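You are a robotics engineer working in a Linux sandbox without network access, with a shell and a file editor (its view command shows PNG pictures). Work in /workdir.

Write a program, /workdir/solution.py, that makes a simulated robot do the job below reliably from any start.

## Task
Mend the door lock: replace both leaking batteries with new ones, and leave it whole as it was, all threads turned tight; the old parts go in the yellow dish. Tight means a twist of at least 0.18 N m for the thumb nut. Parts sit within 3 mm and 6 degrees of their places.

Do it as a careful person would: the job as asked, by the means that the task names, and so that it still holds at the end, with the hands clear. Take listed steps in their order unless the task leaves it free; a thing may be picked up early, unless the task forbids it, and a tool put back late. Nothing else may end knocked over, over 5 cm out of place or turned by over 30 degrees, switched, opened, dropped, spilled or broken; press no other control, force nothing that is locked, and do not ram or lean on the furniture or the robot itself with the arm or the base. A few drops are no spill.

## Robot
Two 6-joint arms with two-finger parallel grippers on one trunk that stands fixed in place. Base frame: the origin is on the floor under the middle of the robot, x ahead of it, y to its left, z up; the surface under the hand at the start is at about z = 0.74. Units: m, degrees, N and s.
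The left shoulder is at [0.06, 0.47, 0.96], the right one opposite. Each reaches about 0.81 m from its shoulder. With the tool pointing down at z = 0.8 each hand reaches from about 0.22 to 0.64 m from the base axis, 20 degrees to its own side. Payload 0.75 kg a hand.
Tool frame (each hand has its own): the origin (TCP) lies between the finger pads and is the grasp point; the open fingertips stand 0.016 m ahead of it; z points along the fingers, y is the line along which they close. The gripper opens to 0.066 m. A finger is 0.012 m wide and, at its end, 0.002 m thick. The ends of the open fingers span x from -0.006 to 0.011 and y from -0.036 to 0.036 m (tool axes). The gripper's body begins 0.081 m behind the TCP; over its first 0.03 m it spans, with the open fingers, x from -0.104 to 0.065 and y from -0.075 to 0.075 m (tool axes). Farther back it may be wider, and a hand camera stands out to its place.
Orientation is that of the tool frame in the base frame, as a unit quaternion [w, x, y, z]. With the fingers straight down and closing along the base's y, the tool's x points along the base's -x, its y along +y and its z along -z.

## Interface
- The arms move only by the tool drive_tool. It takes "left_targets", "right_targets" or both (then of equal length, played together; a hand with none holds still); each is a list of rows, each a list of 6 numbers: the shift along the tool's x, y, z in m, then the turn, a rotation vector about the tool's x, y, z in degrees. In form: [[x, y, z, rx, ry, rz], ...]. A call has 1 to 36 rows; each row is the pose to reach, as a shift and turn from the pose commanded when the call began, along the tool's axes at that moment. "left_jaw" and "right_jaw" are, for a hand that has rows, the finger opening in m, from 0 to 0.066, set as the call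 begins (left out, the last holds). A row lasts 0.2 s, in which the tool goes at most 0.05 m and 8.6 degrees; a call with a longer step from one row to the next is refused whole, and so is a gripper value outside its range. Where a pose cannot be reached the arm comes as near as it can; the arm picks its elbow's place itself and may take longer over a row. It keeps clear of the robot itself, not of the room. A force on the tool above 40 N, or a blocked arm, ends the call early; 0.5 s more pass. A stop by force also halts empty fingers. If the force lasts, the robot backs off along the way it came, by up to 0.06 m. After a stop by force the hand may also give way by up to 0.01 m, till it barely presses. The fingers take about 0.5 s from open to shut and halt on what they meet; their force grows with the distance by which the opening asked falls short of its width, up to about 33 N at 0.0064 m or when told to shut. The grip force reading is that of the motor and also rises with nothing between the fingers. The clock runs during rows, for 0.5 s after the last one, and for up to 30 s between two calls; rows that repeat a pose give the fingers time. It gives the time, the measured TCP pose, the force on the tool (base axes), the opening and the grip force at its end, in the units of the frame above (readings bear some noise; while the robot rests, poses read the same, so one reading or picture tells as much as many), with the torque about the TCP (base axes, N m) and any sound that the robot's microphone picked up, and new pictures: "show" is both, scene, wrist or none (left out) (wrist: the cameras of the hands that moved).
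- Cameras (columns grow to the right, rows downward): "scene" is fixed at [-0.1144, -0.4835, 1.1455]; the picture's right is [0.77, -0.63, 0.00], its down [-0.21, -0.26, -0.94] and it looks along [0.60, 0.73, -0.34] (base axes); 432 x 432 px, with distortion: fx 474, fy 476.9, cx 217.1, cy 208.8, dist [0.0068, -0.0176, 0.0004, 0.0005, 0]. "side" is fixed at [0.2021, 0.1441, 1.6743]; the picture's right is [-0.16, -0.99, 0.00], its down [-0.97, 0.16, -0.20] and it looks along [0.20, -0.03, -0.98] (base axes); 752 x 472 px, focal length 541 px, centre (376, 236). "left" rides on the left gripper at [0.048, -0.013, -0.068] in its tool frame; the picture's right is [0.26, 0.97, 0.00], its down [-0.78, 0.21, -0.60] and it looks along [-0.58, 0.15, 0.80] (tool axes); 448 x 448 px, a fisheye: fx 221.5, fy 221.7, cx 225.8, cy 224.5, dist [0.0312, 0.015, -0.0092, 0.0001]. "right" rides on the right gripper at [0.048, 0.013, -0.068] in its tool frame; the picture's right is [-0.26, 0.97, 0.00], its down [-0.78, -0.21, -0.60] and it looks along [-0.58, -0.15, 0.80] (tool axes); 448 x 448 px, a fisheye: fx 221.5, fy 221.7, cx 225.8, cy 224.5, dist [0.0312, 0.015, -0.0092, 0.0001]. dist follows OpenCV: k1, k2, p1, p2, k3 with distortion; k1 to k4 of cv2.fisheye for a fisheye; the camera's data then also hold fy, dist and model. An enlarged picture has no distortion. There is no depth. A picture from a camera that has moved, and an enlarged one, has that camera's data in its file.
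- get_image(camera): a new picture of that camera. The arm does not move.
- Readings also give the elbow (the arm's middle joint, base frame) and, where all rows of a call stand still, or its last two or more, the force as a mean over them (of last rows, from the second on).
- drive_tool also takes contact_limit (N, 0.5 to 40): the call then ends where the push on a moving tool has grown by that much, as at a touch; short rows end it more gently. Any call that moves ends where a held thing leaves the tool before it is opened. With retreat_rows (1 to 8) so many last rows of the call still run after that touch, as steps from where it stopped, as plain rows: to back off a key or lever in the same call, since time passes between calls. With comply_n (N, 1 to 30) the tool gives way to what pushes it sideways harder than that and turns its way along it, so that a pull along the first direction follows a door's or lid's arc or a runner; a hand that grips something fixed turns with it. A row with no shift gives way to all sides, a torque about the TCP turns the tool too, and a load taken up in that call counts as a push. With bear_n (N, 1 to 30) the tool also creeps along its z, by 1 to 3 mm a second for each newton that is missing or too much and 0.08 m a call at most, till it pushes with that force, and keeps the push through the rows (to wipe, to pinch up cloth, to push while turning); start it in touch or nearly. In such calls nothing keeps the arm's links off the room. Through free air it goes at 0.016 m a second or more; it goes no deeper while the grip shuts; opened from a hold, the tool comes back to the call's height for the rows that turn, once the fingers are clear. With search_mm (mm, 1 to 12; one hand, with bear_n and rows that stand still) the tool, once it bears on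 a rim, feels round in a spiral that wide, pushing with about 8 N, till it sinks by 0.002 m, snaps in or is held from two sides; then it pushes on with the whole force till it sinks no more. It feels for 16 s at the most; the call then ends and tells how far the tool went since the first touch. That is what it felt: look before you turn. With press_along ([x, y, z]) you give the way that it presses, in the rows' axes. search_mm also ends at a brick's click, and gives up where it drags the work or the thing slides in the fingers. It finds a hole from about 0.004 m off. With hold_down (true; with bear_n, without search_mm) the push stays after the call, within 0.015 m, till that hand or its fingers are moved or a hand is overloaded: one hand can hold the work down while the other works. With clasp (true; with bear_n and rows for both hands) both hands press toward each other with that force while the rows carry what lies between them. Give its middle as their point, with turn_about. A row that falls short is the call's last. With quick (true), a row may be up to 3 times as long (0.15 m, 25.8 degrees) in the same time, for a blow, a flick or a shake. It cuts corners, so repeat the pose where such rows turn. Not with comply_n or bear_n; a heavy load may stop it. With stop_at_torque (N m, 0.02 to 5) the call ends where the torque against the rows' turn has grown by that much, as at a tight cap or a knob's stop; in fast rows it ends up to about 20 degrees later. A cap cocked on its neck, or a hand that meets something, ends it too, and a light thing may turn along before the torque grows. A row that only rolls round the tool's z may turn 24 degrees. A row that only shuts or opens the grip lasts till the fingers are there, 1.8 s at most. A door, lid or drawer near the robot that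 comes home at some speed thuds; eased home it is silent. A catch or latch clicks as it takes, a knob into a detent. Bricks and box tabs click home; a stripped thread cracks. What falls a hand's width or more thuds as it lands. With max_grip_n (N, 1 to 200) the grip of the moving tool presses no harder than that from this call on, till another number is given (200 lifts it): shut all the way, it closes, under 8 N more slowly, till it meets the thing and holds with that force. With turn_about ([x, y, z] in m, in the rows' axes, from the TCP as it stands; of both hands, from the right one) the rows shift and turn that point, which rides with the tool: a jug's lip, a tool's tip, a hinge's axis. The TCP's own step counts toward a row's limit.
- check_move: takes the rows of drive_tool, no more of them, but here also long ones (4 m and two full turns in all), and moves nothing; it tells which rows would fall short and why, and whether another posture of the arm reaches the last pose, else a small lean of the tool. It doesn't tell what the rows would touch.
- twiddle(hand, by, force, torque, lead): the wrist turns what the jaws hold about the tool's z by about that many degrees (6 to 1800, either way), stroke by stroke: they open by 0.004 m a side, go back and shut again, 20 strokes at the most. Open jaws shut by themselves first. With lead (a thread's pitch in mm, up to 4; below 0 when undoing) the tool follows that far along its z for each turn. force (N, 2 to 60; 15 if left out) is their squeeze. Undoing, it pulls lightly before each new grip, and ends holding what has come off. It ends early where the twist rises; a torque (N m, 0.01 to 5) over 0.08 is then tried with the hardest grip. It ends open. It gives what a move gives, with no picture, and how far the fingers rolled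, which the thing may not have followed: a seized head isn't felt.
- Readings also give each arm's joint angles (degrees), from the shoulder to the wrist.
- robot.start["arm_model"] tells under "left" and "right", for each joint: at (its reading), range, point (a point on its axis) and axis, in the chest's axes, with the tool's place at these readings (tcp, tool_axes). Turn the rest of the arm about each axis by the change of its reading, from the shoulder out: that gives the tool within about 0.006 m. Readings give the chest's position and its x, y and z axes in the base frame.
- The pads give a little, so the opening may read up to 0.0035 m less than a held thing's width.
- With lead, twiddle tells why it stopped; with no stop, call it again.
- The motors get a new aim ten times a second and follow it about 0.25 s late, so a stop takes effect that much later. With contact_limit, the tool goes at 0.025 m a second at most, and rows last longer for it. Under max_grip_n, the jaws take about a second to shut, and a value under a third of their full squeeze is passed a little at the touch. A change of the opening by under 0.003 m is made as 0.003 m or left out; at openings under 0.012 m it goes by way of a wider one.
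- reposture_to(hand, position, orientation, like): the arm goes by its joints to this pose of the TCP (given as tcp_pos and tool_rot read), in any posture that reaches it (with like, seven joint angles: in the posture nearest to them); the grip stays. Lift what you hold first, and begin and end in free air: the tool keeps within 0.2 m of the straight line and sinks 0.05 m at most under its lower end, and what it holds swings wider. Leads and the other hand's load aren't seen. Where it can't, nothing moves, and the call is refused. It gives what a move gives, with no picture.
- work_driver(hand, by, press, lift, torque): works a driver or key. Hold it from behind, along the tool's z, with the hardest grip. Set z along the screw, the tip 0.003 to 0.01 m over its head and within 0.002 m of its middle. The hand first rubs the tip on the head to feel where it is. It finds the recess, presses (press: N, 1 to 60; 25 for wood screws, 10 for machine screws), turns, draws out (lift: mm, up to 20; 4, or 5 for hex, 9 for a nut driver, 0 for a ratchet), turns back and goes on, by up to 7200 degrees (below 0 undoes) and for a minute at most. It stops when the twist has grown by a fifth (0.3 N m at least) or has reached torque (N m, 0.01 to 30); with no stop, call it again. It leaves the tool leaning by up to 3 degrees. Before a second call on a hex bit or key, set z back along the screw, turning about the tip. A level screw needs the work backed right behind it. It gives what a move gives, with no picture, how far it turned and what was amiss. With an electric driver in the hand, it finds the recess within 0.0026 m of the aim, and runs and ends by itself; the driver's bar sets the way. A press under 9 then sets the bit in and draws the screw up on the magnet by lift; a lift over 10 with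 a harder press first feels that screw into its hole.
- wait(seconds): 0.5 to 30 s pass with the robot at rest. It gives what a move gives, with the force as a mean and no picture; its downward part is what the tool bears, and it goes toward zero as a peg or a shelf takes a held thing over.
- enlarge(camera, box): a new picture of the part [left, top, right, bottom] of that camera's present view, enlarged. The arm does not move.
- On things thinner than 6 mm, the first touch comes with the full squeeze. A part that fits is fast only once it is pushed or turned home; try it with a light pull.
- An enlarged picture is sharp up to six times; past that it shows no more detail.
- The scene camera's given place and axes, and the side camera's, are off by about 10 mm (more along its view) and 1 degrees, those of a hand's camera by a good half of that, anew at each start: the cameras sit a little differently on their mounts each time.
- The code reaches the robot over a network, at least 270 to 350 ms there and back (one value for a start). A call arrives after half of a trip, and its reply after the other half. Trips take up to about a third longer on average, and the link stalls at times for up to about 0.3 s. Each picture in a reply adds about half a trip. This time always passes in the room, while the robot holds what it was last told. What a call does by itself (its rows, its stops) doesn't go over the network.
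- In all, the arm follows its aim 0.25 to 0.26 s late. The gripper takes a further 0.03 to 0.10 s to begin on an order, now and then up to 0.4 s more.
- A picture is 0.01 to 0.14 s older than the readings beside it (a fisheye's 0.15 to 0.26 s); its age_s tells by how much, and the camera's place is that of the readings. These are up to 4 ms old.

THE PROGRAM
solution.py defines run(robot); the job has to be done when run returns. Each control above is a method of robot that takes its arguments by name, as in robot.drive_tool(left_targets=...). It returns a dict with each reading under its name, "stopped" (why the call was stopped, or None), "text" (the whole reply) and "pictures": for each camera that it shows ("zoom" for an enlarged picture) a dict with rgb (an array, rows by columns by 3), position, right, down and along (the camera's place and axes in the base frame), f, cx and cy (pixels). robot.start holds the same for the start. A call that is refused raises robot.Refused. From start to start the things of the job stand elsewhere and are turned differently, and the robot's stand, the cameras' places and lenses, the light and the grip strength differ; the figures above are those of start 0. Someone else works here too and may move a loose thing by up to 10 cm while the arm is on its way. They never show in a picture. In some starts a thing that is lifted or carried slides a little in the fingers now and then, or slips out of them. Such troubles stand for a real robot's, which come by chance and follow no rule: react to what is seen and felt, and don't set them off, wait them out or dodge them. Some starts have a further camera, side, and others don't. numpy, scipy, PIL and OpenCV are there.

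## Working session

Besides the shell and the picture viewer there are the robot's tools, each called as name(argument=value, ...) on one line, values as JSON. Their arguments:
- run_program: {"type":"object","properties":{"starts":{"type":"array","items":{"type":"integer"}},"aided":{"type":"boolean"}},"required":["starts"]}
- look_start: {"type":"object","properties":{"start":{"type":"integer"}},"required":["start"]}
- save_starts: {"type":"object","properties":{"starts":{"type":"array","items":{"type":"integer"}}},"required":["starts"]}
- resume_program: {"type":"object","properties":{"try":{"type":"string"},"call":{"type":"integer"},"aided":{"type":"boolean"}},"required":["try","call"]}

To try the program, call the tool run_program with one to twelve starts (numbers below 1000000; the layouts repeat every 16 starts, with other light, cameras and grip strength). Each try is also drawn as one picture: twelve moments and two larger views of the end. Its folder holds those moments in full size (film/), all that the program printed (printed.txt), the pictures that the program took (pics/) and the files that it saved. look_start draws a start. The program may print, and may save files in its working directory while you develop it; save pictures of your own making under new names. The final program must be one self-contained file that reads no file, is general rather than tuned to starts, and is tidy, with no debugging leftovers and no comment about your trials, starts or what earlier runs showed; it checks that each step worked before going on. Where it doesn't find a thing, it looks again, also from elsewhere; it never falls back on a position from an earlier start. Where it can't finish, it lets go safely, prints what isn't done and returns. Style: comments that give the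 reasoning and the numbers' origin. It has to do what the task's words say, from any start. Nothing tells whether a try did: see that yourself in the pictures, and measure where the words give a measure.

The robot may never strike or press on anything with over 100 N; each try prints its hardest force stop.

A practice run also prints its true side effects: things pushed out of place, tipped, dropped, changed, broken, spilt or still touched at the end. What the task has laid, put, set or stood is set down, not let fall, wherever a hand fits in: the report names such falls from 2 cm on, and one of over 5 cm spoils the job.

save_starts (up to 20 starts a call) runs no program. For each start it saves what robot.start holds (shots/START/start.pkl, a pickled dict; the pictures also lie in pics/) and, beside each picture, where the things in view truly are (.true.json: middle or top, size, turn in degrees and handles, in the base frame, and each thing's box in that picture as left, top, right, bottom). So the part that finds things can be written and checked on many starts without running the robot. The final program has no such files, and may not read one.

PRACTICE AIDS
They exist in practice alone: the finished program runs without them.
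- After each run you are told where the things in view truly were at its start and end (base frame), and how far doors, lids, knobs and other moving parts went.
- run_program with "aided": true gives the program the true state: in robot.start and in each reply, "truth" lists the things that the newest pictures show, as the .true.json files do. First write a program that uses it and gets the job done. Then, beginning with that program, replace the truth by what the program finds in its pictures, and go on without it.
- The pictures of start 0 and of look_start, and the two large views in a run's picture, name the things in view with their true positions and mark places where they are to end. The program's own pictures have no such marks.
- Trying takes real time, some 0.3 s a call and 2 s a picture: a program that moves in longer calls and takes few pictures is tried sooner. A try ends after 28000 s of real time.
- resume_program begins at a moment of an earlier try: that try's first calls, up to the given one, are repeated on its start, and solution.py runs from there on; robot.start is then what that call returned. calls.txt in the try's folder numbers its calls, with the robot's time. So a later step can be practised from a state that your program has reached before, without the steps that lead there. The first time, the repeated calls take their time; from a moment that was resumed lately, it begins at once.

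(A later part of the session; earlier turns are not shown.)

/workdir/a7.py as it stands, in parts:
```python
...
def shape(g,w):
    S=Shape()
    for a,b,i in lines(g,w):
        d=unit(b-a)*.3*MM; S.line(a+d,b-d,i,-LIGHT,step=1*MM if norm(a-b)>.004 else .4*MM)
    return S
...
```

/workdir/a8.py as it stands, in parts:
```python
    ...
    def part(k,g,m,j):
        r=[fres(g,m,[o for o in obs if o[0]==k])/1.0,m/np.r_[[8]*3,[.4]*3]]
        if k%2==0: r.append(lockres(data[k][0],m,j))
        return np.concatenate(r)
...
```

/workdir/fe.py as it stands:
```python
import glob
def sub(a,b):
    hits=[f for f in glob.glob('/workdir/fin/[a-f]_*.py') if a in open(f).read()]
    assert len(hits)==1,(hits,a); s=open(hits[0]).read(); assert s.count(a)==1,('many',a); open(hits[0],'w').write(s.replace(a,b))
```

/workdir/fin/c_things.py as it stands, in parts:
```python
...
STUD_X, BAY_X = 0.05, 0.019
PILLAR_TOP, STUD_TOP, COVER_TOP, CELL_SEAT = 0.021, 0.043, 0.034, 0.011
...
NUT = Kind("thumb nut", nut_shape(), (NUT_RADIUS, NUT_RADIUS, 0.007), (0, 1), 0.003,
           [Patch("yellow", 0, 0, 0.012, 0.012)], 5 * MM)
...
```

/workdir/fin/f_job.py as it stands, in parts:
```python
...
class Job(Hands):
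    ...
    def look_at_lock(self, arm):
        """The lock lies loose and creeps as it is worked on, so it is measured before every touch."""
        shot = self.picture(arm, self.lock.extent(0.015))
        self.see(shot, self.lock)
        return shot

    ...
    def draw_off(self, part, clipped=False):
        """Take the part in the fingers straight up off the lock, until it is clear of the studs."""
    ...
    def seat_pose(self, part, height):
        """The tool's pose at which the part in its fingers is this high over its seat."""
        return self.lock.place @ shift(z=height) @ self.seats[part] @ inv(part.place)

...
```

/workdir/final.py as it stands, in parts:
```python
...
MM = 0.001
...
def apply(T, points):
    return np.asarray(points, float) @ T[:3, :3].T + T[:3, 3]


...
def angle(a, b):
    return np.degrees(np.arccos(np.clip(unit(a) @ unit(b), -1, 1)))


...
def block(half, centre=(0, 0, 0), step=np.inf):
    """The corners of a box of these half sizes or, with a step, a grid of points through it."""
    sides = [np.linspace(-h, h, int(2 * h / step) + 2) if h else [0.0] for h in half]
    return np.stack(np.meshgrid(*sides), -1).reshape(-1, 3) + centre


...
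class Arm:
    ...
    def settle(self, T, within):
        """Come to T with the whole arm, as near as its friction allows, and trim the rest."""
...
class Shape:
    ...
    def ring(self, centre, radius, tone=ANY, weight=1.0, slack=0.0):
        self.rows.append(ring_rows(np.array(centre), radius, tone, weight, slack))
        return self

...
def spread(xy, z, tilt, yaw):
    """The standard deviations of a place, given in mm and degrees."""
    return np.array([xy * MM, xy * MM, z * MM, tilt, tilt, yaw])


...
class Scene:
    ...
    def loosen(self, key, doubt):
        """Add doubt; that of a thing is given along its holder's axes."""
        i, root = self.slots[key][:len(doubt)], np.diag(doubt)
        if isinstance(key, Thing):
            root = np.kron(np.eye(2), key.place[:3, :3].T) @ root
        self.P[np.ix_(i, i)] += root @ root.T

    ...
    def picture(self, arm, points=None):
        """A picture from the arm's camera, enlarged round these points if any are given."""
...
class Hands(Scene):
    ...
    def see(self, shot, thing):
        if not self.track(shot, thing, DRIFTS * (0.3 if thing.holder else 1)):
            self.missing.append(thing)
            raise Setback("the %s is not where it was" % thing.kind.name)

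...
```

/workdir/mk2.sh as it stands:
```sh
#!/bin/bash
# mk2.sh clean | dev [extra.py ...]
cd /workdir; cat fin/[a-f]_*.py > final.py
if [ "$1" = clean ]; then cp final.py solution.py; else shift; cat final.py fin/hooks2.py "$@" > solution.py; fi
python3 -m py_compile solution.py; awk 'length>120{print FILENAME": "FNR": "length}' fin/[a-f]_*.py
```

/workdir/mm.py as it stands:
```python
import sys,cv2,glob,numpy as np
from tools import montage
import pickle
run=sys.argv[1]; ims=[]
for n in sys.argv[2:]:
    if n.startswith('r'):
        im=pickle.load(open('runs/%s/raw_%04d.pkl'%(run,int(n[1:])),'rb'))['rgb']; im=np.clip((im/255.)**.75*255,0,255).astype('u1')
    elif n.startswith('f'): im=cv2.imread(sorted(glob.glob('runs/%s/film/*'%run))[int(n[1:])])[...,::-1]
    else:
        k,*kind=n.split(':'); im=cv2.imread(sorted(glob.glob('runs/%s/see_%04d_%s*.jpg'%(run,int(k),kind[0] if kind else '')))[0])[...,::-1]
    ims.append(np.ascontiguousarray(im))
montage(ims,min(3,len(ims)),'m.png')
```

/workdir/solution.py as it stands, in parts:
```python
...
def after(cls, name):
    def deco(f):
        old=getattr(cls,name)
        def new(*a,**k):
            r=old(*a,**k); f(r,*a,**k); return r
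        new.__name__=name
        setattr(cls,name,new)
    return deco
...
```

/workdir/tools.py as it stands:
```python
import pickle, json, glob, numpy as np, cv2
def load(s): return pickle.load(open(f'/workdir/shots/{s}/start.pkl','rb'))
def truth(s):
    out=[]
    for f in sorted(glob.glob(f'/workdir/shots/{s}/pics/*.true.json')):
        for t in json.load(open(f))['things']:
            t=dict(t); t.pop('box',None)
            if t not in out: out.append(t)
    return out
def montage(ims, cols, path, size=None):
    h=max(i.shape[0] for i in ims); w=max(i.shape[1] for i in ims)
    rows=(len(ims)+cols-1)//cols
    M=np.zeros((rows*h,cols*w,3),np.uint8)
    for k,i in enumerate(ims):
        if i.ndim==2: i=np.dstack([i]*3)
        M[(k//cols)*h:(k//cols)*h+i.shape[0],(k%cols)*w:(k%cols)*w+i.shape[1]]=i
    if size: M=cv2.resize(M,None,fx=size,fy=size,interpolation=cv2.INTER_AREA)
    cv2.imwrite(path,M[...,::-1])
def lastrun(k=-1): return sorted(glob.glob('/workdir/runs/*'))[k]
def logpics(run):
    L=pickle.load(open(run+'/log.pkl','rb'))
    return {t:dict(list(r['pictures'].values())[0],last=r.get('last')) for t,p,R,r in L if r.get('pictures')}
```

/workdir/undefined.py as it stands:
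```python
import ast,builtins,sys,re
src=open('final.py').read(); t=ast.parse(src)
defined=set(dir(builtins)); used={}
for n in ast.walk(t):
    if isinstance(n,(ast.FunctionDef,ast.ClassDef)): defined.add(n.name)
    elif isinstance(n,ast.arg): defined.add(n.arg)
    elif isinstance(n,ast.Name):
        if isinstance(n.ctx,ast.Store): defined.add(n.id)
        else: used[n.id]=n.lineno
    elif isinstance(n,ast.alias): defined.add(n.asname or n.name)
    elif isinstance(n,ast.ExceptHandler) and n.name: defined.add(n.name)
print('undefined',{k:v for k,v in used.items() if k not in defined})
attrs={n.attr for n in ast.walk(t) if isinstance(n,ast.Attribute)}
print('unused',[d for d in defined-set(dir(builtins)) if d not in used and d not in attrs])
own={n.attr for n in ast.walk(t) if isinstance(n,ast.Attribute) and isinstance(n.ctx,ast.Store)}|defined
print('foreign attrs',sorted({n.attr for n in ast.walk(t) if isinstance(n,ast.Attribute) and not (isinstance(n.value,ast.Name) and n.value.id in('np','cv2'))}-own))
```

```bash
cd /workdir; cat > p4.py <<'E'
from fe import sub
sub('''        shape.ring((s * STUD_X, 0, STUD_TOP), 1.45 * MM)  # the stud's tapered tip
''','''        shape.ring((s * STUD_X, 0, STUD_TOP), 1.45 * MM, weight=0.2)  # the stud's flat tip, which is faint
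''')
sub('''    # Taking off ---''','''    def look_at_stud(self, arm, nut):
        """Under the cover little of the lock shows but its stud, and seen small, a highlight on the shank passes for
        the tip 4 mm away. So the stud is sought afresh in a picture of its own."""
        self.loosen(self.lock, spread(2, 0, 0, 0))
        self.see(self.picture(arm, apply(self.lock.place @ self.seats[nut], block((0.028, 0.028, 0)))), self.lock)

    # Taking off ---''')
sub('''            # A nut may go on at any angle: with the wrist at 60 degrees, 220 are left to start the thread.
''','''            # A nut may go on at any angle. With the wrist at 60 degrees, 220 are left to start the thread; after a
            # miss, a quarter turn more shows the stud from another side.
''')
sub('''np.r_[upright[:5], 60])) @ self.seat_pose(part, 0)''','''np.r_[upright[:5], 150 if self.missed else 60])) @ self.seat_pose(part, 0)''')
sub('''        self.look_at_lock(arm)
        arm.settle(self.seat_pose(part, way.clear + 0.012), 1.5 * MM)''','''        self.look_at_lock(arm)
        if part.kind is NUT:
            self.look_at_stud(arm, part)
        arm.settle(self.seat_pose(part, way.clear + 0.012), 1.5 * MM)''')
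sub('''        if not (home or snapped):
            self.draw_off(part)''','''        if not (home or snapped):
            self.misses[part] += 1
            self.draw_off(part)''')
sub('''150 if self.missed else 60]''','''60 + 90 * (self.misses[part] % 2)]''')
sub('''        self.started = None  # the nut that has been started on its thread
''','''        self.started = None      # the nut that has been started on its thread
        self.misses = Counter()  # how often each part has not gone in
''')
sub('from collections import namedtuple','from collections import Counter, namedtuple')
E
python3 p4.py; ./mk2.sh dev; python3 undefined.py | head -2
for s in 61 73 75; do echo == $s; grep -B9 -A9 "again, as the thumb\|again, as there" runs/045_start$s/log.txt | cut -c1-170 | grep -v "tray \|cell rest\|yellow dish\|probe thumb"; done
```

```text
undefined {}
unused ['_', 'run']
== 61
   cheapest 0.08 ['left', 30, 0, 0, 0]
   see #412 l thumb nut  share 0.93 n 56 chi 1 moved [-0.9 -0.1 -0.2] [-0.  0. -0.]
   cheapest 0.08 ['left', 30, 0, 0, 0]
   see #414 l thumb nut  share 0.96 n 56 chi 3 moved [-0.4  0.7  0.8] [ 0.  -0.1  0. ]
    settle l #416 t 907 p [403.3 222.8 785.1] err [ 0.3 -0.3  0.5] rot [ 0.1 -0.3 -0.1] w 36.0 F [4.4, -2.6, -1.4] q6 -31
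lower True l #417 t 910 p [402.1 224.7 764.8] err [-0.8  1.7  0.2] rot [ 0.   0.2 -0.4] w 36.0 F [-3.0, 0.7, -2.6] q6 -32
      shut l #418 t 912 p [402.2 224.6 765. ]  w 25.0 F [-2.5, 1.1, 0.3] q6 -32
   #419 drive_tool: stopped in row 8 (left hand): the held thing left the tool; the commanded pose is now the measured one []
PRINT Trying again, as the thumb nut slipped out of the fingers.
   spots thumb nut [[374.0, 366.0, 769.0, 0], [400.0, 222.0, 769.0, 0], [318.0, 2.0, 769.0, 0]]
   spots thumb nut [[378.0, 374.0, 753.0, 0], [406.0, 222.0, 753.0, 0], [320.0, -12.0, 753.0, 0]]
   see #424 l thumb nut  share 0.98 n 56 chi 0 moved [-0.8  1.7  2.7] [0.1 0.3 0. ]
   FOUND thumb nut [405.09 223.71 755.53] None
   cheapest 0.14 ['left', 270, 0, 0, 0]
   see #426 l thumb nut  share 0.97 n 56 chi 1 moved [ 1.1 -0.1  0.1] [-0.3  0.   0. ]
   cheapest 0.14 ['left', 270, 0, 0, 0]
--
lower True l #530 t 1160 p [377.  373.1 764.1] err [-1.6 -0.8 -0.5] rot [-0.2  0.3 -0.2] w 36.0 F [-7.1, 2.8, -1.8] q6 10
      shut l #531 t 1162 p [377.4 372.7 764.3]  w 24.2 F [-1.6, 0.4, -0.9] q6 10
lifts True l #532 t 1165 p [377.4 372.1 777.8]  w 24.2 F [4.6, -2.0, -2.6] q6 9
   see #534 l thumb nut  share 0.90 n 50 chi 1 moved [ 0.   0.5 -1. ] [ 1.1 -0.  -0. ]
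   see #534 l thumb nut  share 0.90 n 50 chi 1 moved [ 0.   0.5 -1. ] [ 1.1 -0.  -0. ]
   see #536 l thumb nut  share 0.95 n 50 chi 2 moved [-0.2  0.2 -1.1] [-1.9 -0.8  0. ]
   see #536 l thumb nut  share 0.95 n 50 chi 2 moved [-0.2  0.2 -1.1] [-1.9 -0.8  0. ]
PRINT Trying again, as the thumb nut has slid in the fingers.
   see #538 l thumb nut  share 0.90 n 48 chi 5 moved [-0.  -0.1 -1.9] [-3.6 -1.3  0. ]
   see #538 l thumb nut  share 0.90 n 48 chi 5 moved [-0.  -0.1 -1.9] [-3.6 -1.3  0. ]
   cheapest 0.53 [[0.402, 0.199, 0.746], -96.932, 0]
   see #540 l thumb nut  share 0.91 n 48 chi 0 moved [-0.2  0.3 -0.5] [0.1 0.1 0. ]
lower True l #542 t 1184 p [399.8 198.9 766.9] err [0.4 0.5 0.1] rot [ 0.2 -0.1 -0.3] w 24.2 F [3.5, -2.3, -1.1] q6 59
   see #545 l thumb nut  share 0.98 n 56 chi 0 moved [ 0.3 -0.7  0.2] [-0.   0.2 -0. ]
   cheapest 0.00 ['left', 60, 0, 0, 0]
== 73
 shut h4.8 l #65 t 167 p [372.2 243.7 817.4]  w 24.2 F [2.9, -0.3, 2.2] q6 -160
 turn True l #66 t 171 p [371.9 243.4 817.8]  w 24.2 F [-1.2, 1.5, -0.1] q6 160
   see #69 l lock       share 0.93 n 178 chi 1 moved [-0.1  0.2 -0. ] [ 0.1  0.  -0.2]
   see #69 l thumb nut  share 0.99 n 56 chi 0 moved [-0.  -0.   0.1] [-0.1 -0.   0. ]
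    settle l #71 t 181 p [371.6 243.9 818.3] err [-0.4 -0.3 -0.9] rot [ 0.   0.1 -0.3] w 36.3 F [1.3, -3.2, -0.3] q6 -160
 shut h5.4 l #72 t 183 p [371.6 244.1 818.3]  w 24.6 F [4.2, -2.7, -0.4] q6 -160
 turn True l #73 t 186 p [372.1 244.3 818.6]  w 24.6 F [6.4, -3.9, 3.1] q6 159
lifts True l #74 t 189 p [371.7 244.3 831.5]  w 24.6 F [-0.8, 1.4, -3.5] q6 159
   #75 drive_tool: stopped in row 6 (left hand): the held thing left the tool; the commanded pose is now the measured one []
PRINT Trying again, as the thumb nut slipped out of the fingers.
   see #80 l lock       share 0.81 n 171 chi 17 moved [-0.6 -2.5  0.2] [-0.8  0.4 -1.1]
   see #80 l thumb nut  share 0.98 n 56 chi 4 moved [0.  0.2 6.1] [ 0.4 -0.   0. ]
   FOUND thumb nut [371.28 244.14 808.59] lock
   cheapest 0.02 ['left', 60, 0, 0, 0]
   see #82 l lock       share 0.98 n 202 chi 3 moved [ 0.4  1.2 -0.7] [ 0.3 -0.2  0. ]
   see #82 l thumb nut  share 0.97 n 56 chi 1 moved [-0.2 -0.5  0.7] [ 0.2  0.1 -0. ]
    settle l #85 t 212 p [371.1 244.4 840.5] err [-0.2  0.4  0.3] rot [ 0.3  0.1 -0.3] w 36.0 F [-2.6, 3.0, -3.4] q6 6
lower True l #86 t 215 p [371.1 243.1 820.7] err [-0.2 -1.   0.4] rot [-0.1 -0.  -0.1] w 36.0 F [1.3, -2.0, -1.0] q6 7
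   see #89 l lock       share 0.94 n 183 chi 5 moved [-0.1 -0.3 -0.1] [0.1 0.1 0.7]
--
   see #95 l lock       share 0.93 n 179 chi 4 moved [-0.  -0.7  0.3] [ 0.2 -0.1 -0.3]
   see #95 l thumb nut  share 0.99 n 56 chi 1 moved [-0.  -0.1  0.4] [-0.4 -0.2 -0. ]
    settle l #97 t 232 p [371.  244.3 819.9] err [ 0.2  0.1 -0.4] rot [ 0.3 -0.6 -1.3] w 35.8 F [-0.4, 1.7, -1.1] q6 -162
 shut h6.7 l #98 t 234 p [370.9 243.9 820.1]  w 24.8 F [-3.8, 1.7, 0.4] q6 -162
   #99 drive_tool: stopped in row 4 (left hand): the torque grew by the amount asked; the commanded pose is now the measured one []
turn False l #99 t 235 p [373.9 245.8 820.4]  w 23.8 F [2.3, 1.0, 0.1] q6 -128
lifts True l #101 t 240 p [372.7 247.9 828.5]  w 23.7 F [12.6, -6.7, -14.6] q6 -129
   see #103 l lock       share 0.98 n 102 chi 23 moved [-2.3 -4.5  7.1] [ 0.3 -0.2 -1.9]
      probe lock  0.98 [-2.3 -4.5  7.1] [ 0.3 -0.2 -1.9] obj 8051
PRINT Trying again, as the thumb nut has not come off.
   cheapest 0.02 ['left', 60, 0, 0, 0]
   see #108 l lock       share 0.98 n 201 chi 21 moved [ 0.7 -1.6 -0.4] [ 0.1  0.1 -1. ]
   see #108 l thumb nut  share 0.97 n 56 chi 2 moved [ 0.1 -0.7 -0.1] [-0.  0. -0.]
    settle l #114 t 267 p [368.8 243.4 842.4] err [-0.7 -0.2  2.1] rot [ 0.2  0.2 -0.2] w 36.3 F [0.0, -1.0, -0.3] q6 6
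lower True l #116 t 271 p [369.6 242.9 820.9] err [ 0.1 -0.8  0.6] rot [-0.1 -0.1  0.1] w 36.3 F [-2.9, 3.0, -2.5] q6 6
   see #119 l lock       share 0.94 n 181 chi 4 moved [-0.2 -0.6  0.2] [0.1 0.1 0.5]
   see #119 l thumb nut  share 0.99 n 56 chi 0 moved [-0.  -0.1  0.1] [-0.1 -0.   0. ]
    settle l #120 t 277 p [370.  243.8 821.5] err [0.4 0.1 1.1] rot [ 0.4 -0.3 -0.8] w 36.3 F [-0.7, 1.1, -4.7] q6 -161
 shut h6.7 l #121 t 279 p [370.  243.8 821.5]  w 24.2 F [2.9, -2.0, 0.7] q6 -161
== 75
CHECKPOINT 12 call 477
STEP 12 put on and tighten a thumb nut
   cheapest 0.06 ['left', 60, 0, 0, 0]
   see #479 l thumb nut  share 0.00 n 56 chi 0 moved [ 0. -0. -0.] [-0. -0.  0.]
   see #479 l thumb nut  share 0.00 n 56 chi 0 moved [ 0.1 -0.1 -0. ] [-0. -0.  0.]
   see #479 l thumb nut  share 0.00 n 56 chi 0 moved [ 0.2 -0.8 -0. ] [-0.  0.  0.]
PRINT Trying again, as there is no sign of the thumb nut.
   spots thumb nut [[420.0, 332.0, 753.0, 0], [404.0, 62.0, 753.0, 0], [332.0, 0.0, 753.0, 0]]
   see #484 l thumb nut  share 0.94 n 21 chi 0 moved [-1.   0.1  0.7] [0.6 1.2 0. ]
   FOUND thumb nut [419.06 332.04 753.63] None
   cheapest 4.69 ['left', 90, 20, 0, 0]
   see #486 l thumb nut  share 0.97 n 48 chi 1 moved [ 1.9 -0.8 -0.1] [ 0.2 -0.1  0.1]
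   cheapest 5.06 ['left', 90, 20, 0, 0]
   see #488 l thumb nut  share 0.95 n 43 chi 3 moved [-0.5 -0.4 -2.2] [-1.6 -1.6 -0.1]
```

```bash
cd /workdir; cat > x1.py <<'E'

@after(Job,'survey')
def _(r,s): s.misses[s.nuts[1]]=1
E
./mk2.sh dev x1.py; tail -5 solution.py
```

```text
    else: _run(spy)
FROM=None; TO=13

@after(Job,'survey')
def _(r,s): s.misses[s.nuts[1]]=1
```

run_program(starts=[58,76,77,78,79,80,81,82,83,84])

```text
start 58: the program ran to its end; ended at 1433 s after 616 calls; force stops 0; side effects: none; picture: runs/046_start58/film.png
truly, at the start (base frame, m): door lock middle [0.413, 0.183, 0.778], turned -126.0 degrees; battery cover middle [0.354, 0.158, 0.779], turned -126.0 degrees; fresh battery middle [0.535, -0.005, 0.754], turned -156.0 degrees; fresh battery middle [0.589, -0.073, 0.748], turned 175.0 degrees; thumb nut middle [0.383, 0.198, 0.803], turned -126.0 degrees; thumb nut middle [0.324, 0.118, 0.803], turned -126.0 degrees; yellow dish top [0.346, -0.075, 0.75], turned -87.0 degrees; yellow dish middle [0.346, -0.075, 0.758], turned -87.0 degrees; cell rest middle [0.481, -0.064, 0.753], turned -87.0 degrees; repair tray middle [0.398, 0.122, 0.747], turned -87.0 degrees; recycling tub middle [0.518, -0.26, 0.75], turned -90.0 degrees; leaflet middle [0.738, 0.1, 0.873], turned -85.0 degrees
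truly, at the end (base frame, m): door lock middle [0.41, 0.183, 0.778], turned -128.0 degrees; battery cover middle [0.352, 0.16, 0.779], turned -128.0 degrees; fresh battery middle [0.363, 0.175, 0.774], turned 53.0 degrees; fresh battery middle [0.339, 0.145, 0.774], turned -128.0 degrees; thumb nut middle [0.382, 0.199, 0.803], turned 86.0 degrees; thumb nut middle [0.32, 0.12, 0.803], turned -30.0 degrees; leaking battery middle [0.341, -0.063, 0.759], turned -133.0 degrees; leaking battery middle [0.342, -0.112, 0.759], turned -101.0 degrees; yellow dish top [0.347, -0.075, 0.75], turned -87.0 degrees; recycling tub middle [0.518, -0.26, 0.75], turned -90.0 degrees; repair tray middle [0.398, 0.122, 0.747], turned -87.0 degrees
Trying again, as the fresh cell has slid in the fingers.
Both cells are changed, the old ones lie in the dish, and the lock is closed with its nuts tight.

start 76: the program ran to its end; ended at 1164 s after 534 calls; force stops 0; side effects: none; picture: runs/046_start76/film.png
truly, at the start (base frame, m): door lock middle [0.361, 0.298, 0.778], turned -77.0 degrees; battery cover middle [0.341, 0.237, 0.779], turned -77.0 degrees; fresh battery middle [0.58, 0.031, 0.749], turned 144.0 degrees; fresh battery middle [0.433, 0.084, 0.76], turned -155.0 degrees; thumb nut middle [0.33, 0.286, 0.803], turned -77.0 degrees; thumb nut middle [0.353, 0.188, 0.803], turned -77.0 degrees; yellow dish top [0.3, 0.032, 0.75], turned -91.0 degrees; yellow dish middle [0.3, 0.032, 0.758], turned -91.0 degrees; cell rest middle [0.435, 0.035, 0.753], turned -91.0 degrees; repair tray middle [0.362, 0.226, 0.747], turned -91.0 degrees; recycling tub middle [0.468, -0.21, 0.75], turned -90.0 degrees
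truly, at the end (base frame, m): door lock middle [0.354, 0.296, 0.778], turned -78.0 degrees; battery cover middle [0.333, 0.236, 0.779], turned -78.0 degrees; fresh battery middle [0.338, 0.217, 0.773], turned 102.0 degrees; fresh battery middle [0.33, 0.255, 0.773], turned -78.0 degrees; thumb nut middle [0.323, 0.285, 0.803], turned 99.0 degrees; thumb nut middle [0.344, 0.187, 0.803], turned 53.0 degrees; leaking battery middle [0.298, 0.036, 0.759], turned -76.0 degrees; leaking battery middle [0.311, 0.01, 0.759], turned -75.0 degrees; yellow dish top [0.301, 0.031, 0.75], turned -91.0 degrees; repair tray middle [0.363, 0.226, 0.747], turned -91.0 degrees; recycling tub middle [0.468, -0.21, 0.75], turned -90.0 degrees; green tea tin middle [0.418, -0.83, 0.777], turned -90.0 degrees
Both cells are changed, the old ones lie in the dish, and the lock is closed with its nuts tight.

start 77: the program ran to its end; ended at 1218 s after 557 calls; force stops 0; side effects: none; picture: runs/046_start77/film.png
truly, at the start (base frame, m): door lock middle [0.357, 0.203, 0.778], turned -96.0 degrees; battery cover middle [0.319, 0.151, 0.779], turned -96.0 degrees; fresh battery middle [0.484, 0.163, 0.762], turned -58.0 degrees; fresh battery middle [0.473, 0.038, 0.759], turned -91.0 degrees; thumb nut middle [0.324, 0.201, 0.803], turned -96.0 degrees; thumb nut middle [0.313, 0.102, 0.803], turned -96.0 degrees; yellow dish top [0.29, -0.063, 0.75], turned -86.0 degrees; yellow dish middle [0.29, -0.063, 0.758], turned -86.0 degrees; cell rest middle [0.425, -0.049, 0.753], turned -86.0 degrees; repair tray middle [0.337, 0.135, 0.747], turned -86.0 degrees; recycling tub middle [0.418, -0.26, 0.75], turned -90.0 degrees; leaflet middle [0.636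, 0.08, 0.873], turned -88.0 degrees
truly, at the end (base frame, m): door lock middle [0.355, 0.197, 0.778], turned -99.0 degrees; battery strap middle [0.315, 0.149, 0.787], turned -99.0 degrees; battery cover middle [0.315, 0.148, 0.779], turned -98.0 degrees; fresh battery middle [0.312, 0.129, 0.773], turned -98.0 degrees; fresh battery middle [0.318, 0.167, 0.774], turned -99.0 degrees; thumb nut middle [0.322, 0.197, 0.803], turned 61.0 degrees; thumb nut middle [0.307, 0.098, 0.803], turned -96.0 degrees; leaking battery middle [0.29, -0.067, 0.759], turned -101.0 degrees; leaking battery middle [0.308, -0.034, 0.759], turned -102.0 degrees; yellow dish top [0.291, -0.065, 0.75], turned -86.0 degrees; recycling tub middle [0.418, -0.26, 0.75], turned -90.0 degrees; repair tray middle [0.338, 0.134, 0.747], turned -86.0 degrees
Trying again, as the cover slipped out of the fingers.
Trying again, as the fingers did not close on the cover.
Trying again, as there is no sign of the cover.
Both cells are changed, the old ones lie in the dish, and the lock is closed with its nuts tight.

start 78: the program ran to its end; ended at 1301 s after 554 calls; force stops 0; side effects: none; picture: runs/046_start78/film.png
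truly, at the start (base frame, m): door lock middle [0.365, 0.155, 0.778], turned -97.0 degrees; battery cover middle [0.326, 0.104, 0.779], turned -97.0 degrees; fresh battery middle [0.487, 0.102, 0.755], turned 55.0 degrees; fresh battery middle [0.567, 0.013, 0.749], turned -179.0 degrees; thumb nut middle [0.332, 0.154, 0.803], turned -97.0 degrees; thumb nut middle [0.32, 0.054, 0.803], turned -97.0 degrees; yellow dish top [0.306, -0.154, 0.75], turned -94.0 degrees; yellow dish middle [0.306, -0.154, 0.758], turned -94.0 degrees; repair tray middle [0.38, 0.036, 0.747], turned -94.0 degrees; cell rest middle [0.441, -0.158, 0.753], turned -94.0 degrees; leaflet middle [0.689, 0.072, 0.873], turned -86.0 degrees
truly, at the end (base frame, m): door lock middle [0.362, 0.155, 0.778], turned -98.0 degrees; battery cover middle [0.321, 0.105, 0.779], turned -98.0 degrees; fresh battery middle [0.325, 0.124, 0.773], turned -98.0 degrees; fresh battery middle [0.319, 0.086, 0.774], turned -102.0 degrees; thumb nut middle [0.329, 0.154, 0.803], turned 7.0 degrees; thumb nut middle [0.315, 0.055, 0.803], turned 48.0 degrees; leaking battery middle [0.315, -0.139, 0.759], turned -93.0 degrees; leaking battery middle [0.304, -0.172, 0.759], turned -93.0 degrees; yellow dish top [0.307, -0.154, 0.75], turned -94.0 degrees; recycling tub middle [0.468, -0.41, 0.75], turned -90.0 degrees; yellow dish middle [0.307, -0.154, 0.758], turned -94.0 degrees; cell rest middle [0.442, -0.159, 0.753], turned -94.0 degrees
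Both cells are changed, the old ones lie in the dish, and the lock is closed with its nuts tight.

start 79: the program ran to its end; ended at 1230 s after 556 calls; force stops 0; side effects: none; picture: runs/046_start79/film.png
truly, at the start (base frame, m): door lock middle [0.395, 0.249, 0.778], turned -81.0 degrees; battery cover middle [0.37, 0.19, 0.779], turned -81.0 degrees; fresh battery middle [0.284, 0.224, 0.755], turned 0.0 degrees; fresh battery middle [0.514, 0.172, 0.748], turned 144.0 degrees; thumb nut middle [0.363, 0.24, 0.803], turned -81.0 degrees; thumb nut middle [0.378, 0.141, 0.803], turned -81.0 degrees; yellow dish top [0.304, 0.026, 0.75], turned -83.0 degrees; yellow dish middle [0.304, 0.026, 0.758], turned -83.0 degrees; cell rest middle [0.437, 0.047, 0.753], turned -83.0 degrees; repair tray middle [0.34, 0.226, 0.747], turned -83.0 degrees; recycling tub middle [0.418, -0.21, 0.75], turned -90.0 degrees; leaflet middle [0.663, 0.192, 0.873], turned -88.0 degrees
truly, at the end (base frame, m): door lock middle [0.392, 0.248, 0.778], turned -83.0 degrees; battery cover middle [0.366, 0.19, 0.779], turned -83.0 degrees; fresh battery middle [0.369, 0.171, 0.773], turned -83.0 degrees; fresh battery middle [0.364, 0.209, 0.773], turned -84.0 degrees; thumb nut middle [0.36, 0.239, 0.803], turned 93.0 degrees; thumb nut middle [0.372, 0.14, 0.803], turned 71.0 degrees; leaking battery middle [0.31, 0.019, 0.759], turned -83.0 degrees; leaking battery middle [0.301, 0.048, 0.759], turned -83.0 degrees; yellow dish top [0.305, 0.025, 0.75], turned -83.0 degrees; repair tray middle [0.34, 0.226, 0.747], turned -83.0 degrees; recycling tub middle [0.418, -0.21, 0.75], turned -90.0 degrees; green tea tin middle [0.368, -0.83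, 0.777], turned -90.0 degrees
Both cells are changed, the old ones lie in the dish, and the lock is closed with its nuts tight.

start 80: the program ran to its end; ended at 1359 s after 604 calls; force stops 0; side effects: none; picture: runs/046_start80/film.png
truly, at the start (base frame, m): door lock middle [0.392, 0.184, 0.778], turned -71.0 degrees; battery cover middle [0.379, 0.121, 0.779], turned -71.0 degrees; fresh battery middle [0.541, -0.064, 0.748], turned -31.0 degrees; fresh battery middle [0.456, -0.158, 0.755], turned 121.0 degrees; thumb nut middle [0.363, 0.169, 0.803], turned -71.0 degrees; thumb nut middle [0.395, 0.074, 0.803], turned -71.0 degrees; yellow dish top [0.279, -0.101, 0.75], turned -90.0 degrees; yellow dish middle [0.279, -0.101, 0.758], turned -90.0 degrees; cell rest middle [0.414, -0.097, 0.753], turned -90.0 degrees; repair tray middle [0.34, 0.093, 0.747], turned -90.0 degrees; recycling tub middle [0.468, -0.31, 0.75], turned -90.0 degrees; leaflet middle [0.7, 0.099, 0.873], turned -90.0 degrees
truly, at the end (base frame, m): door lock middle [0.39, 0.182, 0.778], turned -72.0 degrees; battery cover middle [0.377, 0.119, 0.779], turned -72.0 degrees; fresh battery middle [0.37, 0.138, 0.774], turned -73.0 degrees; thumb nut middle [0.361, 0.167, 0.803], turned 164.0 degrees; thumb nut middle [0.391, 0.072, 0.803], turned -10.0 degrees; leaking battery middle [0.277, -0.078, 0.759], turned -91.0 degrees; leaking battery middle [0.272, -0.115, 0.759], turned -91.0 degrees; yellow dish top [0.279, -0.099, 0.75], turned -91.0 degrees; recycling tub middle [0.468, -0.31, 0.75], turned -90.0 degrees; yellow dish middle [0.279, -0.099, 0.758], turned -91.0 degrees
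Both cells are changed, the old ones lie in the dish, and the lock is closed with its nuts tight.

start 81: the program ran to its end; ended at 1300 s after 567 calls; force stops 0; side effects: none; picture: runs/046_start81/film.png
truly, at the start (base frame, m): door lock middle [0.41, 0.141, 0.778], turned -73.0 degrees; battery cover middle [0.394, 0.079, 0.779], turned -73.0 degrees; fresh battery middle [0.363, -0.037, 0.755], turned 86.0 degrees; fresh battery middle [0.505, -0.063, 0.755], turned -178.0 degrees; thumb nut middle [0.38, 0.126, 0.803], turned -73.0 degrees; thumb nut middle [0.408, 0.031, 0.803], turned -73.0 degrees; yellow dish top [0.315, -0.116, 0.75], turned -97.0 degrees; yellow dish middle [0.315, -0.116, 0.758], turned -97.0 degrees; cell rest middle [0.45, -0.127, 0.753], turned -97.0 degrees; repair tray middle [0.397, 0.07, 0.747], turned -97.0 degrees; recycling tub middle [0.468, -0.31, 0.75], turned -90.0 degrees; leaflet middle [0.698, 0.082, 0.873], turned -91.0 degrees
truly, at the end (base frame, m): door lock middle [0.409, 0.139, 0.778], turned -74.0 degrees; battery cover middle [0.393, 0.078, 0.779], turned -74.0 degrees; fresh battery middle [0.387, 0.096, 0.773], turned -74.0 degrees; fresh battery middle [0.398, 0.059, 0.774], turned -74.0 degrees; thumb nut middle [0.379, 0.125, 0.803], turned 121.0 degrees; thumb nut middle [0.406, 0.029, 0.803], turned 34.0 degrees; leaking battery middle [0.309, -0.107, 0.759], turned -67.0 degrees; leaking battery middle [0.322, -0.147, 0.759], turned -125.0 degrees; yellow dish top [0.316, -0.118, 0.75], turned -97.0 degrees; recycling tub middle [0.468, -0.31, 0.75], turned -90.0 degrees; yellow dish middle [0.316, -0.118, 0.758], turned -97.0 degrees
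Trying again, as there is no sign of the thumb nut.
Both cells are changed, the old ones lie in the dish, and the lock is closed with its nuts tight.

start 82: the program ran to its end; ended at 1360 s after 597 calls; force stops 0; side effects: none; picture: runs/046_start82/film.png
truly, at the start (base frame, m): door lock middle [0.405, 0.137, 0.778], turned -92.0 degrees; battery cover middle [0.37, 0.084, 0.779], turned -92.0 degrees; fresh battery middle [0.588, -0.191, 0.748], turned 178.0 degrees; fresh battery middle [0.411, -0.082, 0.754], turned 97.0 degrees; thumb nut middle [0.372, 0.134, 0.803], turned -92.0 degrees; thumb nut middle [0.368, 0.034, 0.803], turned -92.0 degrees; yellow dish top [0.36, -0.189, 0.75], turned -88.0 degrees; yellow dish middle [0.36, -0.189, 0.758], turned -88.0 degrees; repair tray middle [0.415, 0.008, 0.747], turned -88.0 degrees; cell rest middle [0.495, -0.18, 0.753], turned -88.0 degrees; recycling tub middle [0.468, -0.41, 0.75], turned -90.0 degrees
truly, at the end (base frame, m): door lock middle [0.402, 0.137, 0.778], turned -94.0 degrees; battery cover middle [0.366, 0.085, 0.779], turned -94.0 degrees; fresh battery middle [0.364, 0.065, 0.773], turned -95.0 degrees; fresh battery middle [0.367, 0.103, 0.774], turned -96.0 degrees; thumb nut middle [0.369, 0.134, 0.803], turned 124.0 degrees; thumb nut middle [0.362, 0.034, 0.803], turned 7.0 degrees; leaking battery middle [0.36, -0.185, 0.759], turned -88.0 degrees; leaking battery middle [0.38, -0.217, 0.759], turned -118.0 degrees; yellow dish top [0.361, -0.189, 0.75], turned -88.0 degrees; recycling tub middle [0.468, -0.41, 0.75], turned -90.0 degrees; yellow dish middle [0.361, -0.189, 0.758], turned -88.0 degrees; cell rest middle [0.496, -0.18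, 0.753], turned -88.0 degrees
Both cells are changed, the old ones lie in the dish, and the lock is closed with its nuts tight.

start 83: the program ran to its end; ended at 1324 s after 577 calls; force stops 0; side effects: none; picture: runs/046_start83/film.png
truly, at the start (base frame, m): door lock middle [0.387, 0.139, 0.778], turned -110.0 degrees; battery cover middle [0.338, 0.099, 0.779], turned -110.0 degrees; fresh battery middle [0.322, -0.162, 0.754], turned 148.0 degrees; fresh battery middle [0.432, -0.221, 0.758], turned -171.0 degrees; thumb nut middle [0.355, 0.146, 0.803], turned -110.0 degrees; thumb nut middle [0.321, 0.052, 0.803], turned -110.0 degrees; yellow dish top [0.25, -0.123, 0.75], turned -97.0 degrees; cell rest middle [0.385, -0.134, 0.753], turned -97.0 degrees; yellow dish middle [0.25, -0.123, 0.758], turned -97.0 degrees; repair tray middle [0.333, 0.064, 0.747], turned -97.0 degrees; recycling tub middle [0.418, -0.36, 0.75], turned -90.0 degrees; leaflet middle [0.688, 0.091, 0.873], turned -81.0 degrees
truly, at the end (base frame, m): door lock middle [0.383, 0.139, 0.778], turned -112.0 degrees; battery cover middle [0.332, 0.102, 0.779], turned -113.0 degrees; fresh battery middle [0.339, 0.118, 0.773], turned -112.0 degrees; fresh battery middle [0.325, 0.083, 0.773], turned -112.0 degrees; thumb nut middle [0.351, 0.147, 0.803], turned 57.0 degrees; thumb nut middle [0.313, 0.055, 0.803], turned -5.0 degrees; leaking battery middle [0.273, -0.099, 0.759], turned -97.0 degrees; leaking battery middle [0.271, -0.134, 0.759], turned -95.0 degrees; yellow dish top [0.251, -0.121, 0.75], turned -97.0 degrees; recycling tub middle [0.418, -0.36, 0.75], turned -90.0 degrees; cell rest middle [0.385, -0.135, 0.753], turned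 -97.0 degrees; yellow dish middle [0.251, -0.121, 0.758], turned -97.0 degrees
Both cells are changed, the old ones lie in the dish, and the lock is closed with its nuts tight.

start 84: the program ran to its end; ended at 1261 s after 568 calls; force stops 0; side effects: none; picture: runs/046_start84/film.png
truly, at the start (base frame, m): door lock middle [0.413, 0.28, 0.778], turned -114.0 degrees; battery cover middle [0.36, 0.243, 0.779], turned -114.0 degrees; fresh battery middle [0.519, 0.022, 0.758], turned 100.0 degrees; fresh battery middle [0.528, -0.041, 0.754], turned -179.0 degrees; thumb nut middle [0.381, 0.289, 0.803], turned -114.0 degrees; thumb nut middle [0.34, 0.197, 0.803], turned -114.0 degrees; yellow dish top [0.358, 0.041, 0.75], turned -89.0 degrees; yellow dish middle [0.358, 0.041, 0.758], turned -89.0 degrees; cell rest middle [0.467, -0.025, 0.753], turned -88.0 degrees; repair tray middle [0.387, 0.163, 0.747], turned -88.0 degrees; recycling tub middle [0.418, -0.21, 0.75], turned -90.0 degrees; leaflet middle [0.677, 0.122, 0.873], turned -87.0 degrees
truly, at the end (base frame, m): door lock middle [0.411, 0.28, 0.778], turned -116.0 degrees; battery cover middle [0.358, 0.244, 0.779], turned -116.0 degrees; fresh battery middle [0.366, 0.262, 0.773], turned -116.0 degrees; fresh battery middle [0.349, 0.227, 0.773], turned 64.0 degrees; thumb nut middle [0.379, 0.29, 0.803], turned 98.0 degrees; thumb nut middle [0.335, 0.2, 0.803], turned -14.0 degrees; leaking battery middle [0.357, 0.046, 0.759], turned -120.0 degrees; leaking battery middle [0.344, 0.017, 0.759], turned -90.0 degrees; yellow dish top [0.359, 0.04, 0.75], turned -89.0 degrees; recycling tub middle [0.418, -0.21, 0.75], turned -90.0 degrees; repair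 tray middle [0.388, 0.162, 0.747], turned -89.0 degrees; green tea tin middle [0.368, -0.83, 0.777], turned -90.0 degrees
Both cells are changed, the old ones lie in the dish, and the lock is closed with its nuts tight.
```

```bash
cd /workdir; grep -n "CHECKPOINT\|again" runs/046_start77/log.txt; grep -B10 -A62 "cover slipped" runs/046_start77/log.txt | cut -c1-180 | grep -v "tray \|cell rest\|yellow dish"
```

```text
48:CHECKPOINT 0 call 26
118:CHECKPOINT 1 call 81
172:CHECKPOINT 2 call 135
189:CHECKPOINT 3 call 152
208:CHECKPOINT 4 call 170
233:CHECKPOINT 5 call 195
259:CHECKPOINT 6 call 219
291:CHECKPOINT 7 call 246
323:CHECKPOINT 8 call 275
328:CHECKPOINT 9 call 277
357:CHECKPOINT 10 call 303
371:PRINT Trying again, as the cover slipped out of the fingers.
385:PRINT Trying again, as the fingers did not close on the cover.
391:PRINT Trying again, as there is no sign of the cover.
424:CHECKPOINT 11 call 361
500:CHECKPOINT 12 call 461
570:CHECKPOINT 13 call 553
   see #305 l cover      share 0.99 n 204 chi 4 moved [-1.7 -0.6  0.4] [-0.  -0.  -0.1]
   cheapest 0.12 ['left', 0, 0, 0, 0]
   see #307 l cover      share 0.96 n 204 chi 1 moved [-0.   0.1  0.3] [0.1 0.1 0.1]
    settle l #308 t 676 p [413.4 172.8 796.7] err [-0.6  0.2 -0.2] rot [ 0.1  0.3 -0. ] w 65.7 F [-6.7, 5.8, -2.1] q6 -47
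lower True l #309 t 679 p [414.8 171.5 776.6] err [ 0.7 -1.  -0.2] rot [ 0.   0.  -0.1] w 65.7 F [5.8, -6.9, -0.8] q6 -47
      shut l #310 t 680 p [414.7 171.5 776.8]  w 57.0 F [0.9, -0.7, 0.6] q6 -47
lifts True l #311 t 683 p [414.8 171.9 790.1]  w 57.0 F [-3.0, 2.8, -2.8] q6 -47
   #312 drive_tool: stopped in row 5 (left hand): the held thing left the tool; the commanded pose is now the measured one []
PRINT Trying again, as the cover slipped out of the fingers.
   spots cover [[410.0, 183.0, 779.0, 91], [371.0, 214.0, 779.0, 172]]
   see #317 l cover      share 0.63 n 204 chi 17 moved [ 16.3 -15.7   7.4] [-15.9 -18.2   3. ]
   FOUND cover [358.31 231.05 786.66] None
   cheapest 1.59 ['left', 0, 15, 0, 0]
   see #319 l cover      share 0.38 n 204 chi 15 moved [-2.3 -6.4  2.5] [-1.5 -0.8 -0.1]
   see #319 l cover      share 0.40 n 204 chi 3 moved [-1.8 -1.4  1.7] [ 1.3 -1.8 -4.9]
   see #319 l cover      share 0.67 n 165 chi 19 moved [27.9 32.5 -2.9] [-6.1  1.9 10. ]
   cheapest 16.06 ['left', 0, 10, 0, 0]
   see #321 l cover      share 0.44 n 162 chi 9 moved [-0.4  2.  -1.5] [ 0.4 -0.2 -0.3]
   see #321 l cover      share 0.51 n 169 chi 10 moved [ 7.   4.2 -0.3] [ 0.2 -1.4 -4. ]
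    settle l #322 t 709 p [402.8 261.1 818.5] err [-0.1 -0.5  0.9] rot [-0.1 -0.1 -0.1] w 66.1 F [2.2, -2.0, -0.1] q6 37
lower True l #324 t 713 p [400.1 264.7 798.5] err [ 0.7 -1.1  0.1] rot [-0.3 -0.2 -0. ] w 66.1 F [2.8, -2.0, -1.8] q6 37
PRINT Trying again, as the fingers did not close on the cover.
   cheapest 15.23 ['left', 0, 20, -15, 0]
   see #329 l cover      share 0.38 n 176 chi 4 moved [ 0.4 -1.   0.5] [ 0.2 -0.3 -0.4]
   see #329 l cover      share 0.37 n 176 chi 0 moved [ 0.1 -1.4  0.5] [ 0.3 -0.3 -1.3]
   see #329 l cover      share 0.48 n 183 chi 2 moved [ 12.4 -12.4   6.3] [-0.2  0.2  0.1]
PRINT Trying again, as there is no sign of the cover.
   spots cover [[426.0, 133.0, 779.0, 97]]
   spots cover [[437.0, 141.0, 763.0, 118], [441.0, 90.0, 763.0, 124]]
   see #332 l cover      share 1.02 n 204 chi 14 moved [-6.4 15.4 11.6] [ -2.1  -2.4 -22.7]
   FOUND cover [425.95 130.69 771.82] None
   cheapest 6.10 ['left', 0, 0, 0, 0]
   see #334 l cover      share 0.98 n 204 chi 13 moved [ 5.8  2.9 -6.1] [-0.4 -1.3 -0.9]
   cheapest 6.10 ['left', 0, 0, 0, 0]
   see #336 l cover      share 1.06 n 204 chi 18 moved [ 1.6 -0.2 -1.2] [-0.3 -0.9 -0.2]
    settle l #340 t 750 p [428.1 121.6 800.9] err [0.1 0.5 0.4] rot [ 0.1 -0.1 -0.2] w 66.1 F [-4.0, 3.1, -0.9] q6 -42
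lower True l #341 t 753 p [428.1 121.8 779.3] err [-0.3  0.7 -1.2] rot [ 0.3  0.1 -0. ] w 66.1 F [-7.8, 8.4, -1.1] q6 -42
      shut l #342 t 755 p [428.4 121.4 779.7]  w 57.0 F [-4.0, 4.3, -0.5] q6 -42
lifts True l #343 t 757 p [429.5 120.8 792.7]  w 57.0 F [10.3, -9.5, -2.1] q6 -42
   see #345 l cover      share 1.09 n 204 chi 4 moved [ 1.6 -0.1 -1. ] [-0.5 -1.4 -0.1]
      probe cover  1.09 [ 1.6 -0.1 -1. ] [-0.5 -1.4 -0.1] obj 2850
   see #345 l cover      share 1.09 n 204 chi 4 moved [ 1.6 -0.1 -1. ] [-0.5 -1.4 -0.1]
   see #347 l cover      share 1.02 n 204 chi 0 moved [-0.  -0.  -0.1] [-0.2 -0.2  0. ]
      probe cover  1.02 [-0.  -0.  -0.1] [-0.2 -0.2  0. ] obj 5
   see #348 l lock       share 0.71 n 170 chi 8 moved [ 1.  -1.6  2.1] [-0.2  0.4  0.2]
    settle l #349 t 766 p [320.1 145.7 847.4] err [ 0.5  0.  -0.6] rot [ 0.2 -0.3 -0.1] w 57.0 F [4.1, -5.2, -2.3] q6 -46
    settle l #350 t 768 p [319.8 145.9 810.7] err [-0.1  0.2  1.8] rot [-0.1 -0.1 -0.2] w 57.0 F [-3.9, 3.8, -1.3] q6 -46
   see #351 l cover      share 1.08 n 204 chi 1 moved [ 0.  -0.1  0. ] [-0.3 -0.2 -0. ]
      probe cover  1.08 [ 0.  -0.1  0. ] [-0.3 -0.2 -0. ] obj 9
    settle l #353 t 772 p [319.9 146.  810. ] err [-0.   0.4  1. ] rot [ 0.  -0.   0.1] w 57.0 F [-1.0, 1.2, -1.0] q6 -46
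      push l #354 t 774 p [321.1 144.3 805.5] err [ 1.1 -1.3  3.6] rot [-0.6 -0.4 -0.1] w 57.0 F [-0.5, -0.7, 7.6] q6 -46
      push l #355 t 776 p [320.4 143.8 799. ] err [ 0.4 -1.8  1.5] rot [-0.4 -0.3 -0.1] w 57.0 F [-5.9, 4.9, 4.5] q6 -46
      push l #356 t 779 p [320.7 143.7 794.4] err [ 0.6 -1.9  3.4] rot [-0.3 -0.4 -0.2] w 57.0 F [1.2, -2.4, 9.7] q6 -46
   see #361 l lock       share 0.86 n 113 chi 7 moved [1.6 1.5 0.9] [ 0.4 -0.1 -0.6]
   see #361 l cover      share 1.00 n 193 chi 1 moved [-0.5 -0.4  0.8] [-0.7  0.9  0.4]
      probe cover seated 1.00 [-0.5 -0.4  0.8] [-0.7  0.9  0.4] obj 66
CHECKPOINT 11 call 361
STEP 11 put on and tighten a thumb nut
   cheapest 0.18 ['left', 150, 0, 0, 0]
   see #363 l thumb nut  share 0.93 n 56 chi 2 moved [-1.3 -1.4  0.1] [-0.1  0.1  0.1]
   cheapest 0.18 ['left', 150, 0, 0, 0]
   see #365 l thumb nut  share 0.96 n 56 chi 1 moved [-0.1  0.1  0.8] [-0.   0.1  0. ]
    settle l #369 t 804 p [427.1 346.9 785.5] err [ 0.5 -0.8  0.9] rot [-0.2 -0.2 -0.2] w 36.1 F [-4.7, 1.7, -0.4] q6 72
lower True l #370 t 806 p [426.  347.3 764.7] err [-0.6 -0.5  0.1] rot [-0.1  0.1 -0.2] w 36.1 F [-8.1, 2.0, -1.4] q6 72
      shut l #371 t 808 p [426.2 347.3 765.1]  w 25.1 F [-2.2, 0.6, 0.2] q6 72
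```

```bash
cd /workdir; awk '/CHECKPOINT 8 /,/CHECKPOINT 9 /' runs/046_start80/log.txt | cut -c1-170; tail -18 runs/046_start80/log.txt | cut -c1-150; n=$(grep "CHECKPOINT 9 " runs/046_start80/log.txt | awk '{print $4}'); echo $n; python3 mm.py 046_start80 r$n f10 f11
```

```text
CHECKPOINT 8 call 348
STEP 8 count the fresh cells in the lock
   see #350 l lock       share 0.84 n 462 chi 3 moved [0.4 1.5 1.6] [ 0.1 -0.2 -0.1]
   see #350 l fresh cell share 0.90 n 54 chi 1 moved [ 0.9 -0.5  0.2] [-0.  -0.1 -0.4]
   see #350 l fresh cell share 0.86 n 54 chi 3 moved [ 1.  -0.9  0.3] [-0.   0.   0.2]
CHECKPOINT 9 call 350
   see #603 r leaking cell share 0.79 n 95 chi 2 moved [ 0.8 -2.5  0.3] [-0.   0.9  0.5]
   thing thumb nut [389.26  71.91 801.79] -72 tilt 0.7
   thing thumb nut [358.98 167.21 801.23] -72 tilt 0.7
   thing cover [374.41 119.51 777.51] -72 tilt 0.7
   thing strap [374.31 119.53 786.01] -72 tilt 0.7
   thing leaking cell [274.03 -80.38 758.18] 0 tilt 1.0
   thing leaking cell [ 269.17 -116.49  758.53] -1 tilt 1.2
   thing tray [336.9  107.09 747.86] 89 tilt 0.3
   thing leaflet [596.   108.09 740.  ] -91 tilt 0.0
   thing lock [374.61 119.47 760.51] -72 tilt 0.7
   thing cell rest [411.86 -99.47 756.81] 89 tilt 0.1
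   thing fresh cell [368.85 137.9  771.41] 17 tilt 0.7
   thing fresh cell [381.05 101.16 771.67] 18 tilt 0.7
   thing yellow dish [ 276.66 -100.93  756.54] 90 tilt 0.1
   offsets [ 0.75  0.87 -1.24 -2.69  1.99 -1.51] mount [ 48.75 -16.54 -72.15]
   offsets [-0.58 -0.46  0.97  1.53  0.1   5.65] mount [ 46.92  15.18 -79.71]
DONE
PRINT Both cells are changed, the old ones lie in the dish, and the lock is closed with its nuts tight.
350
```

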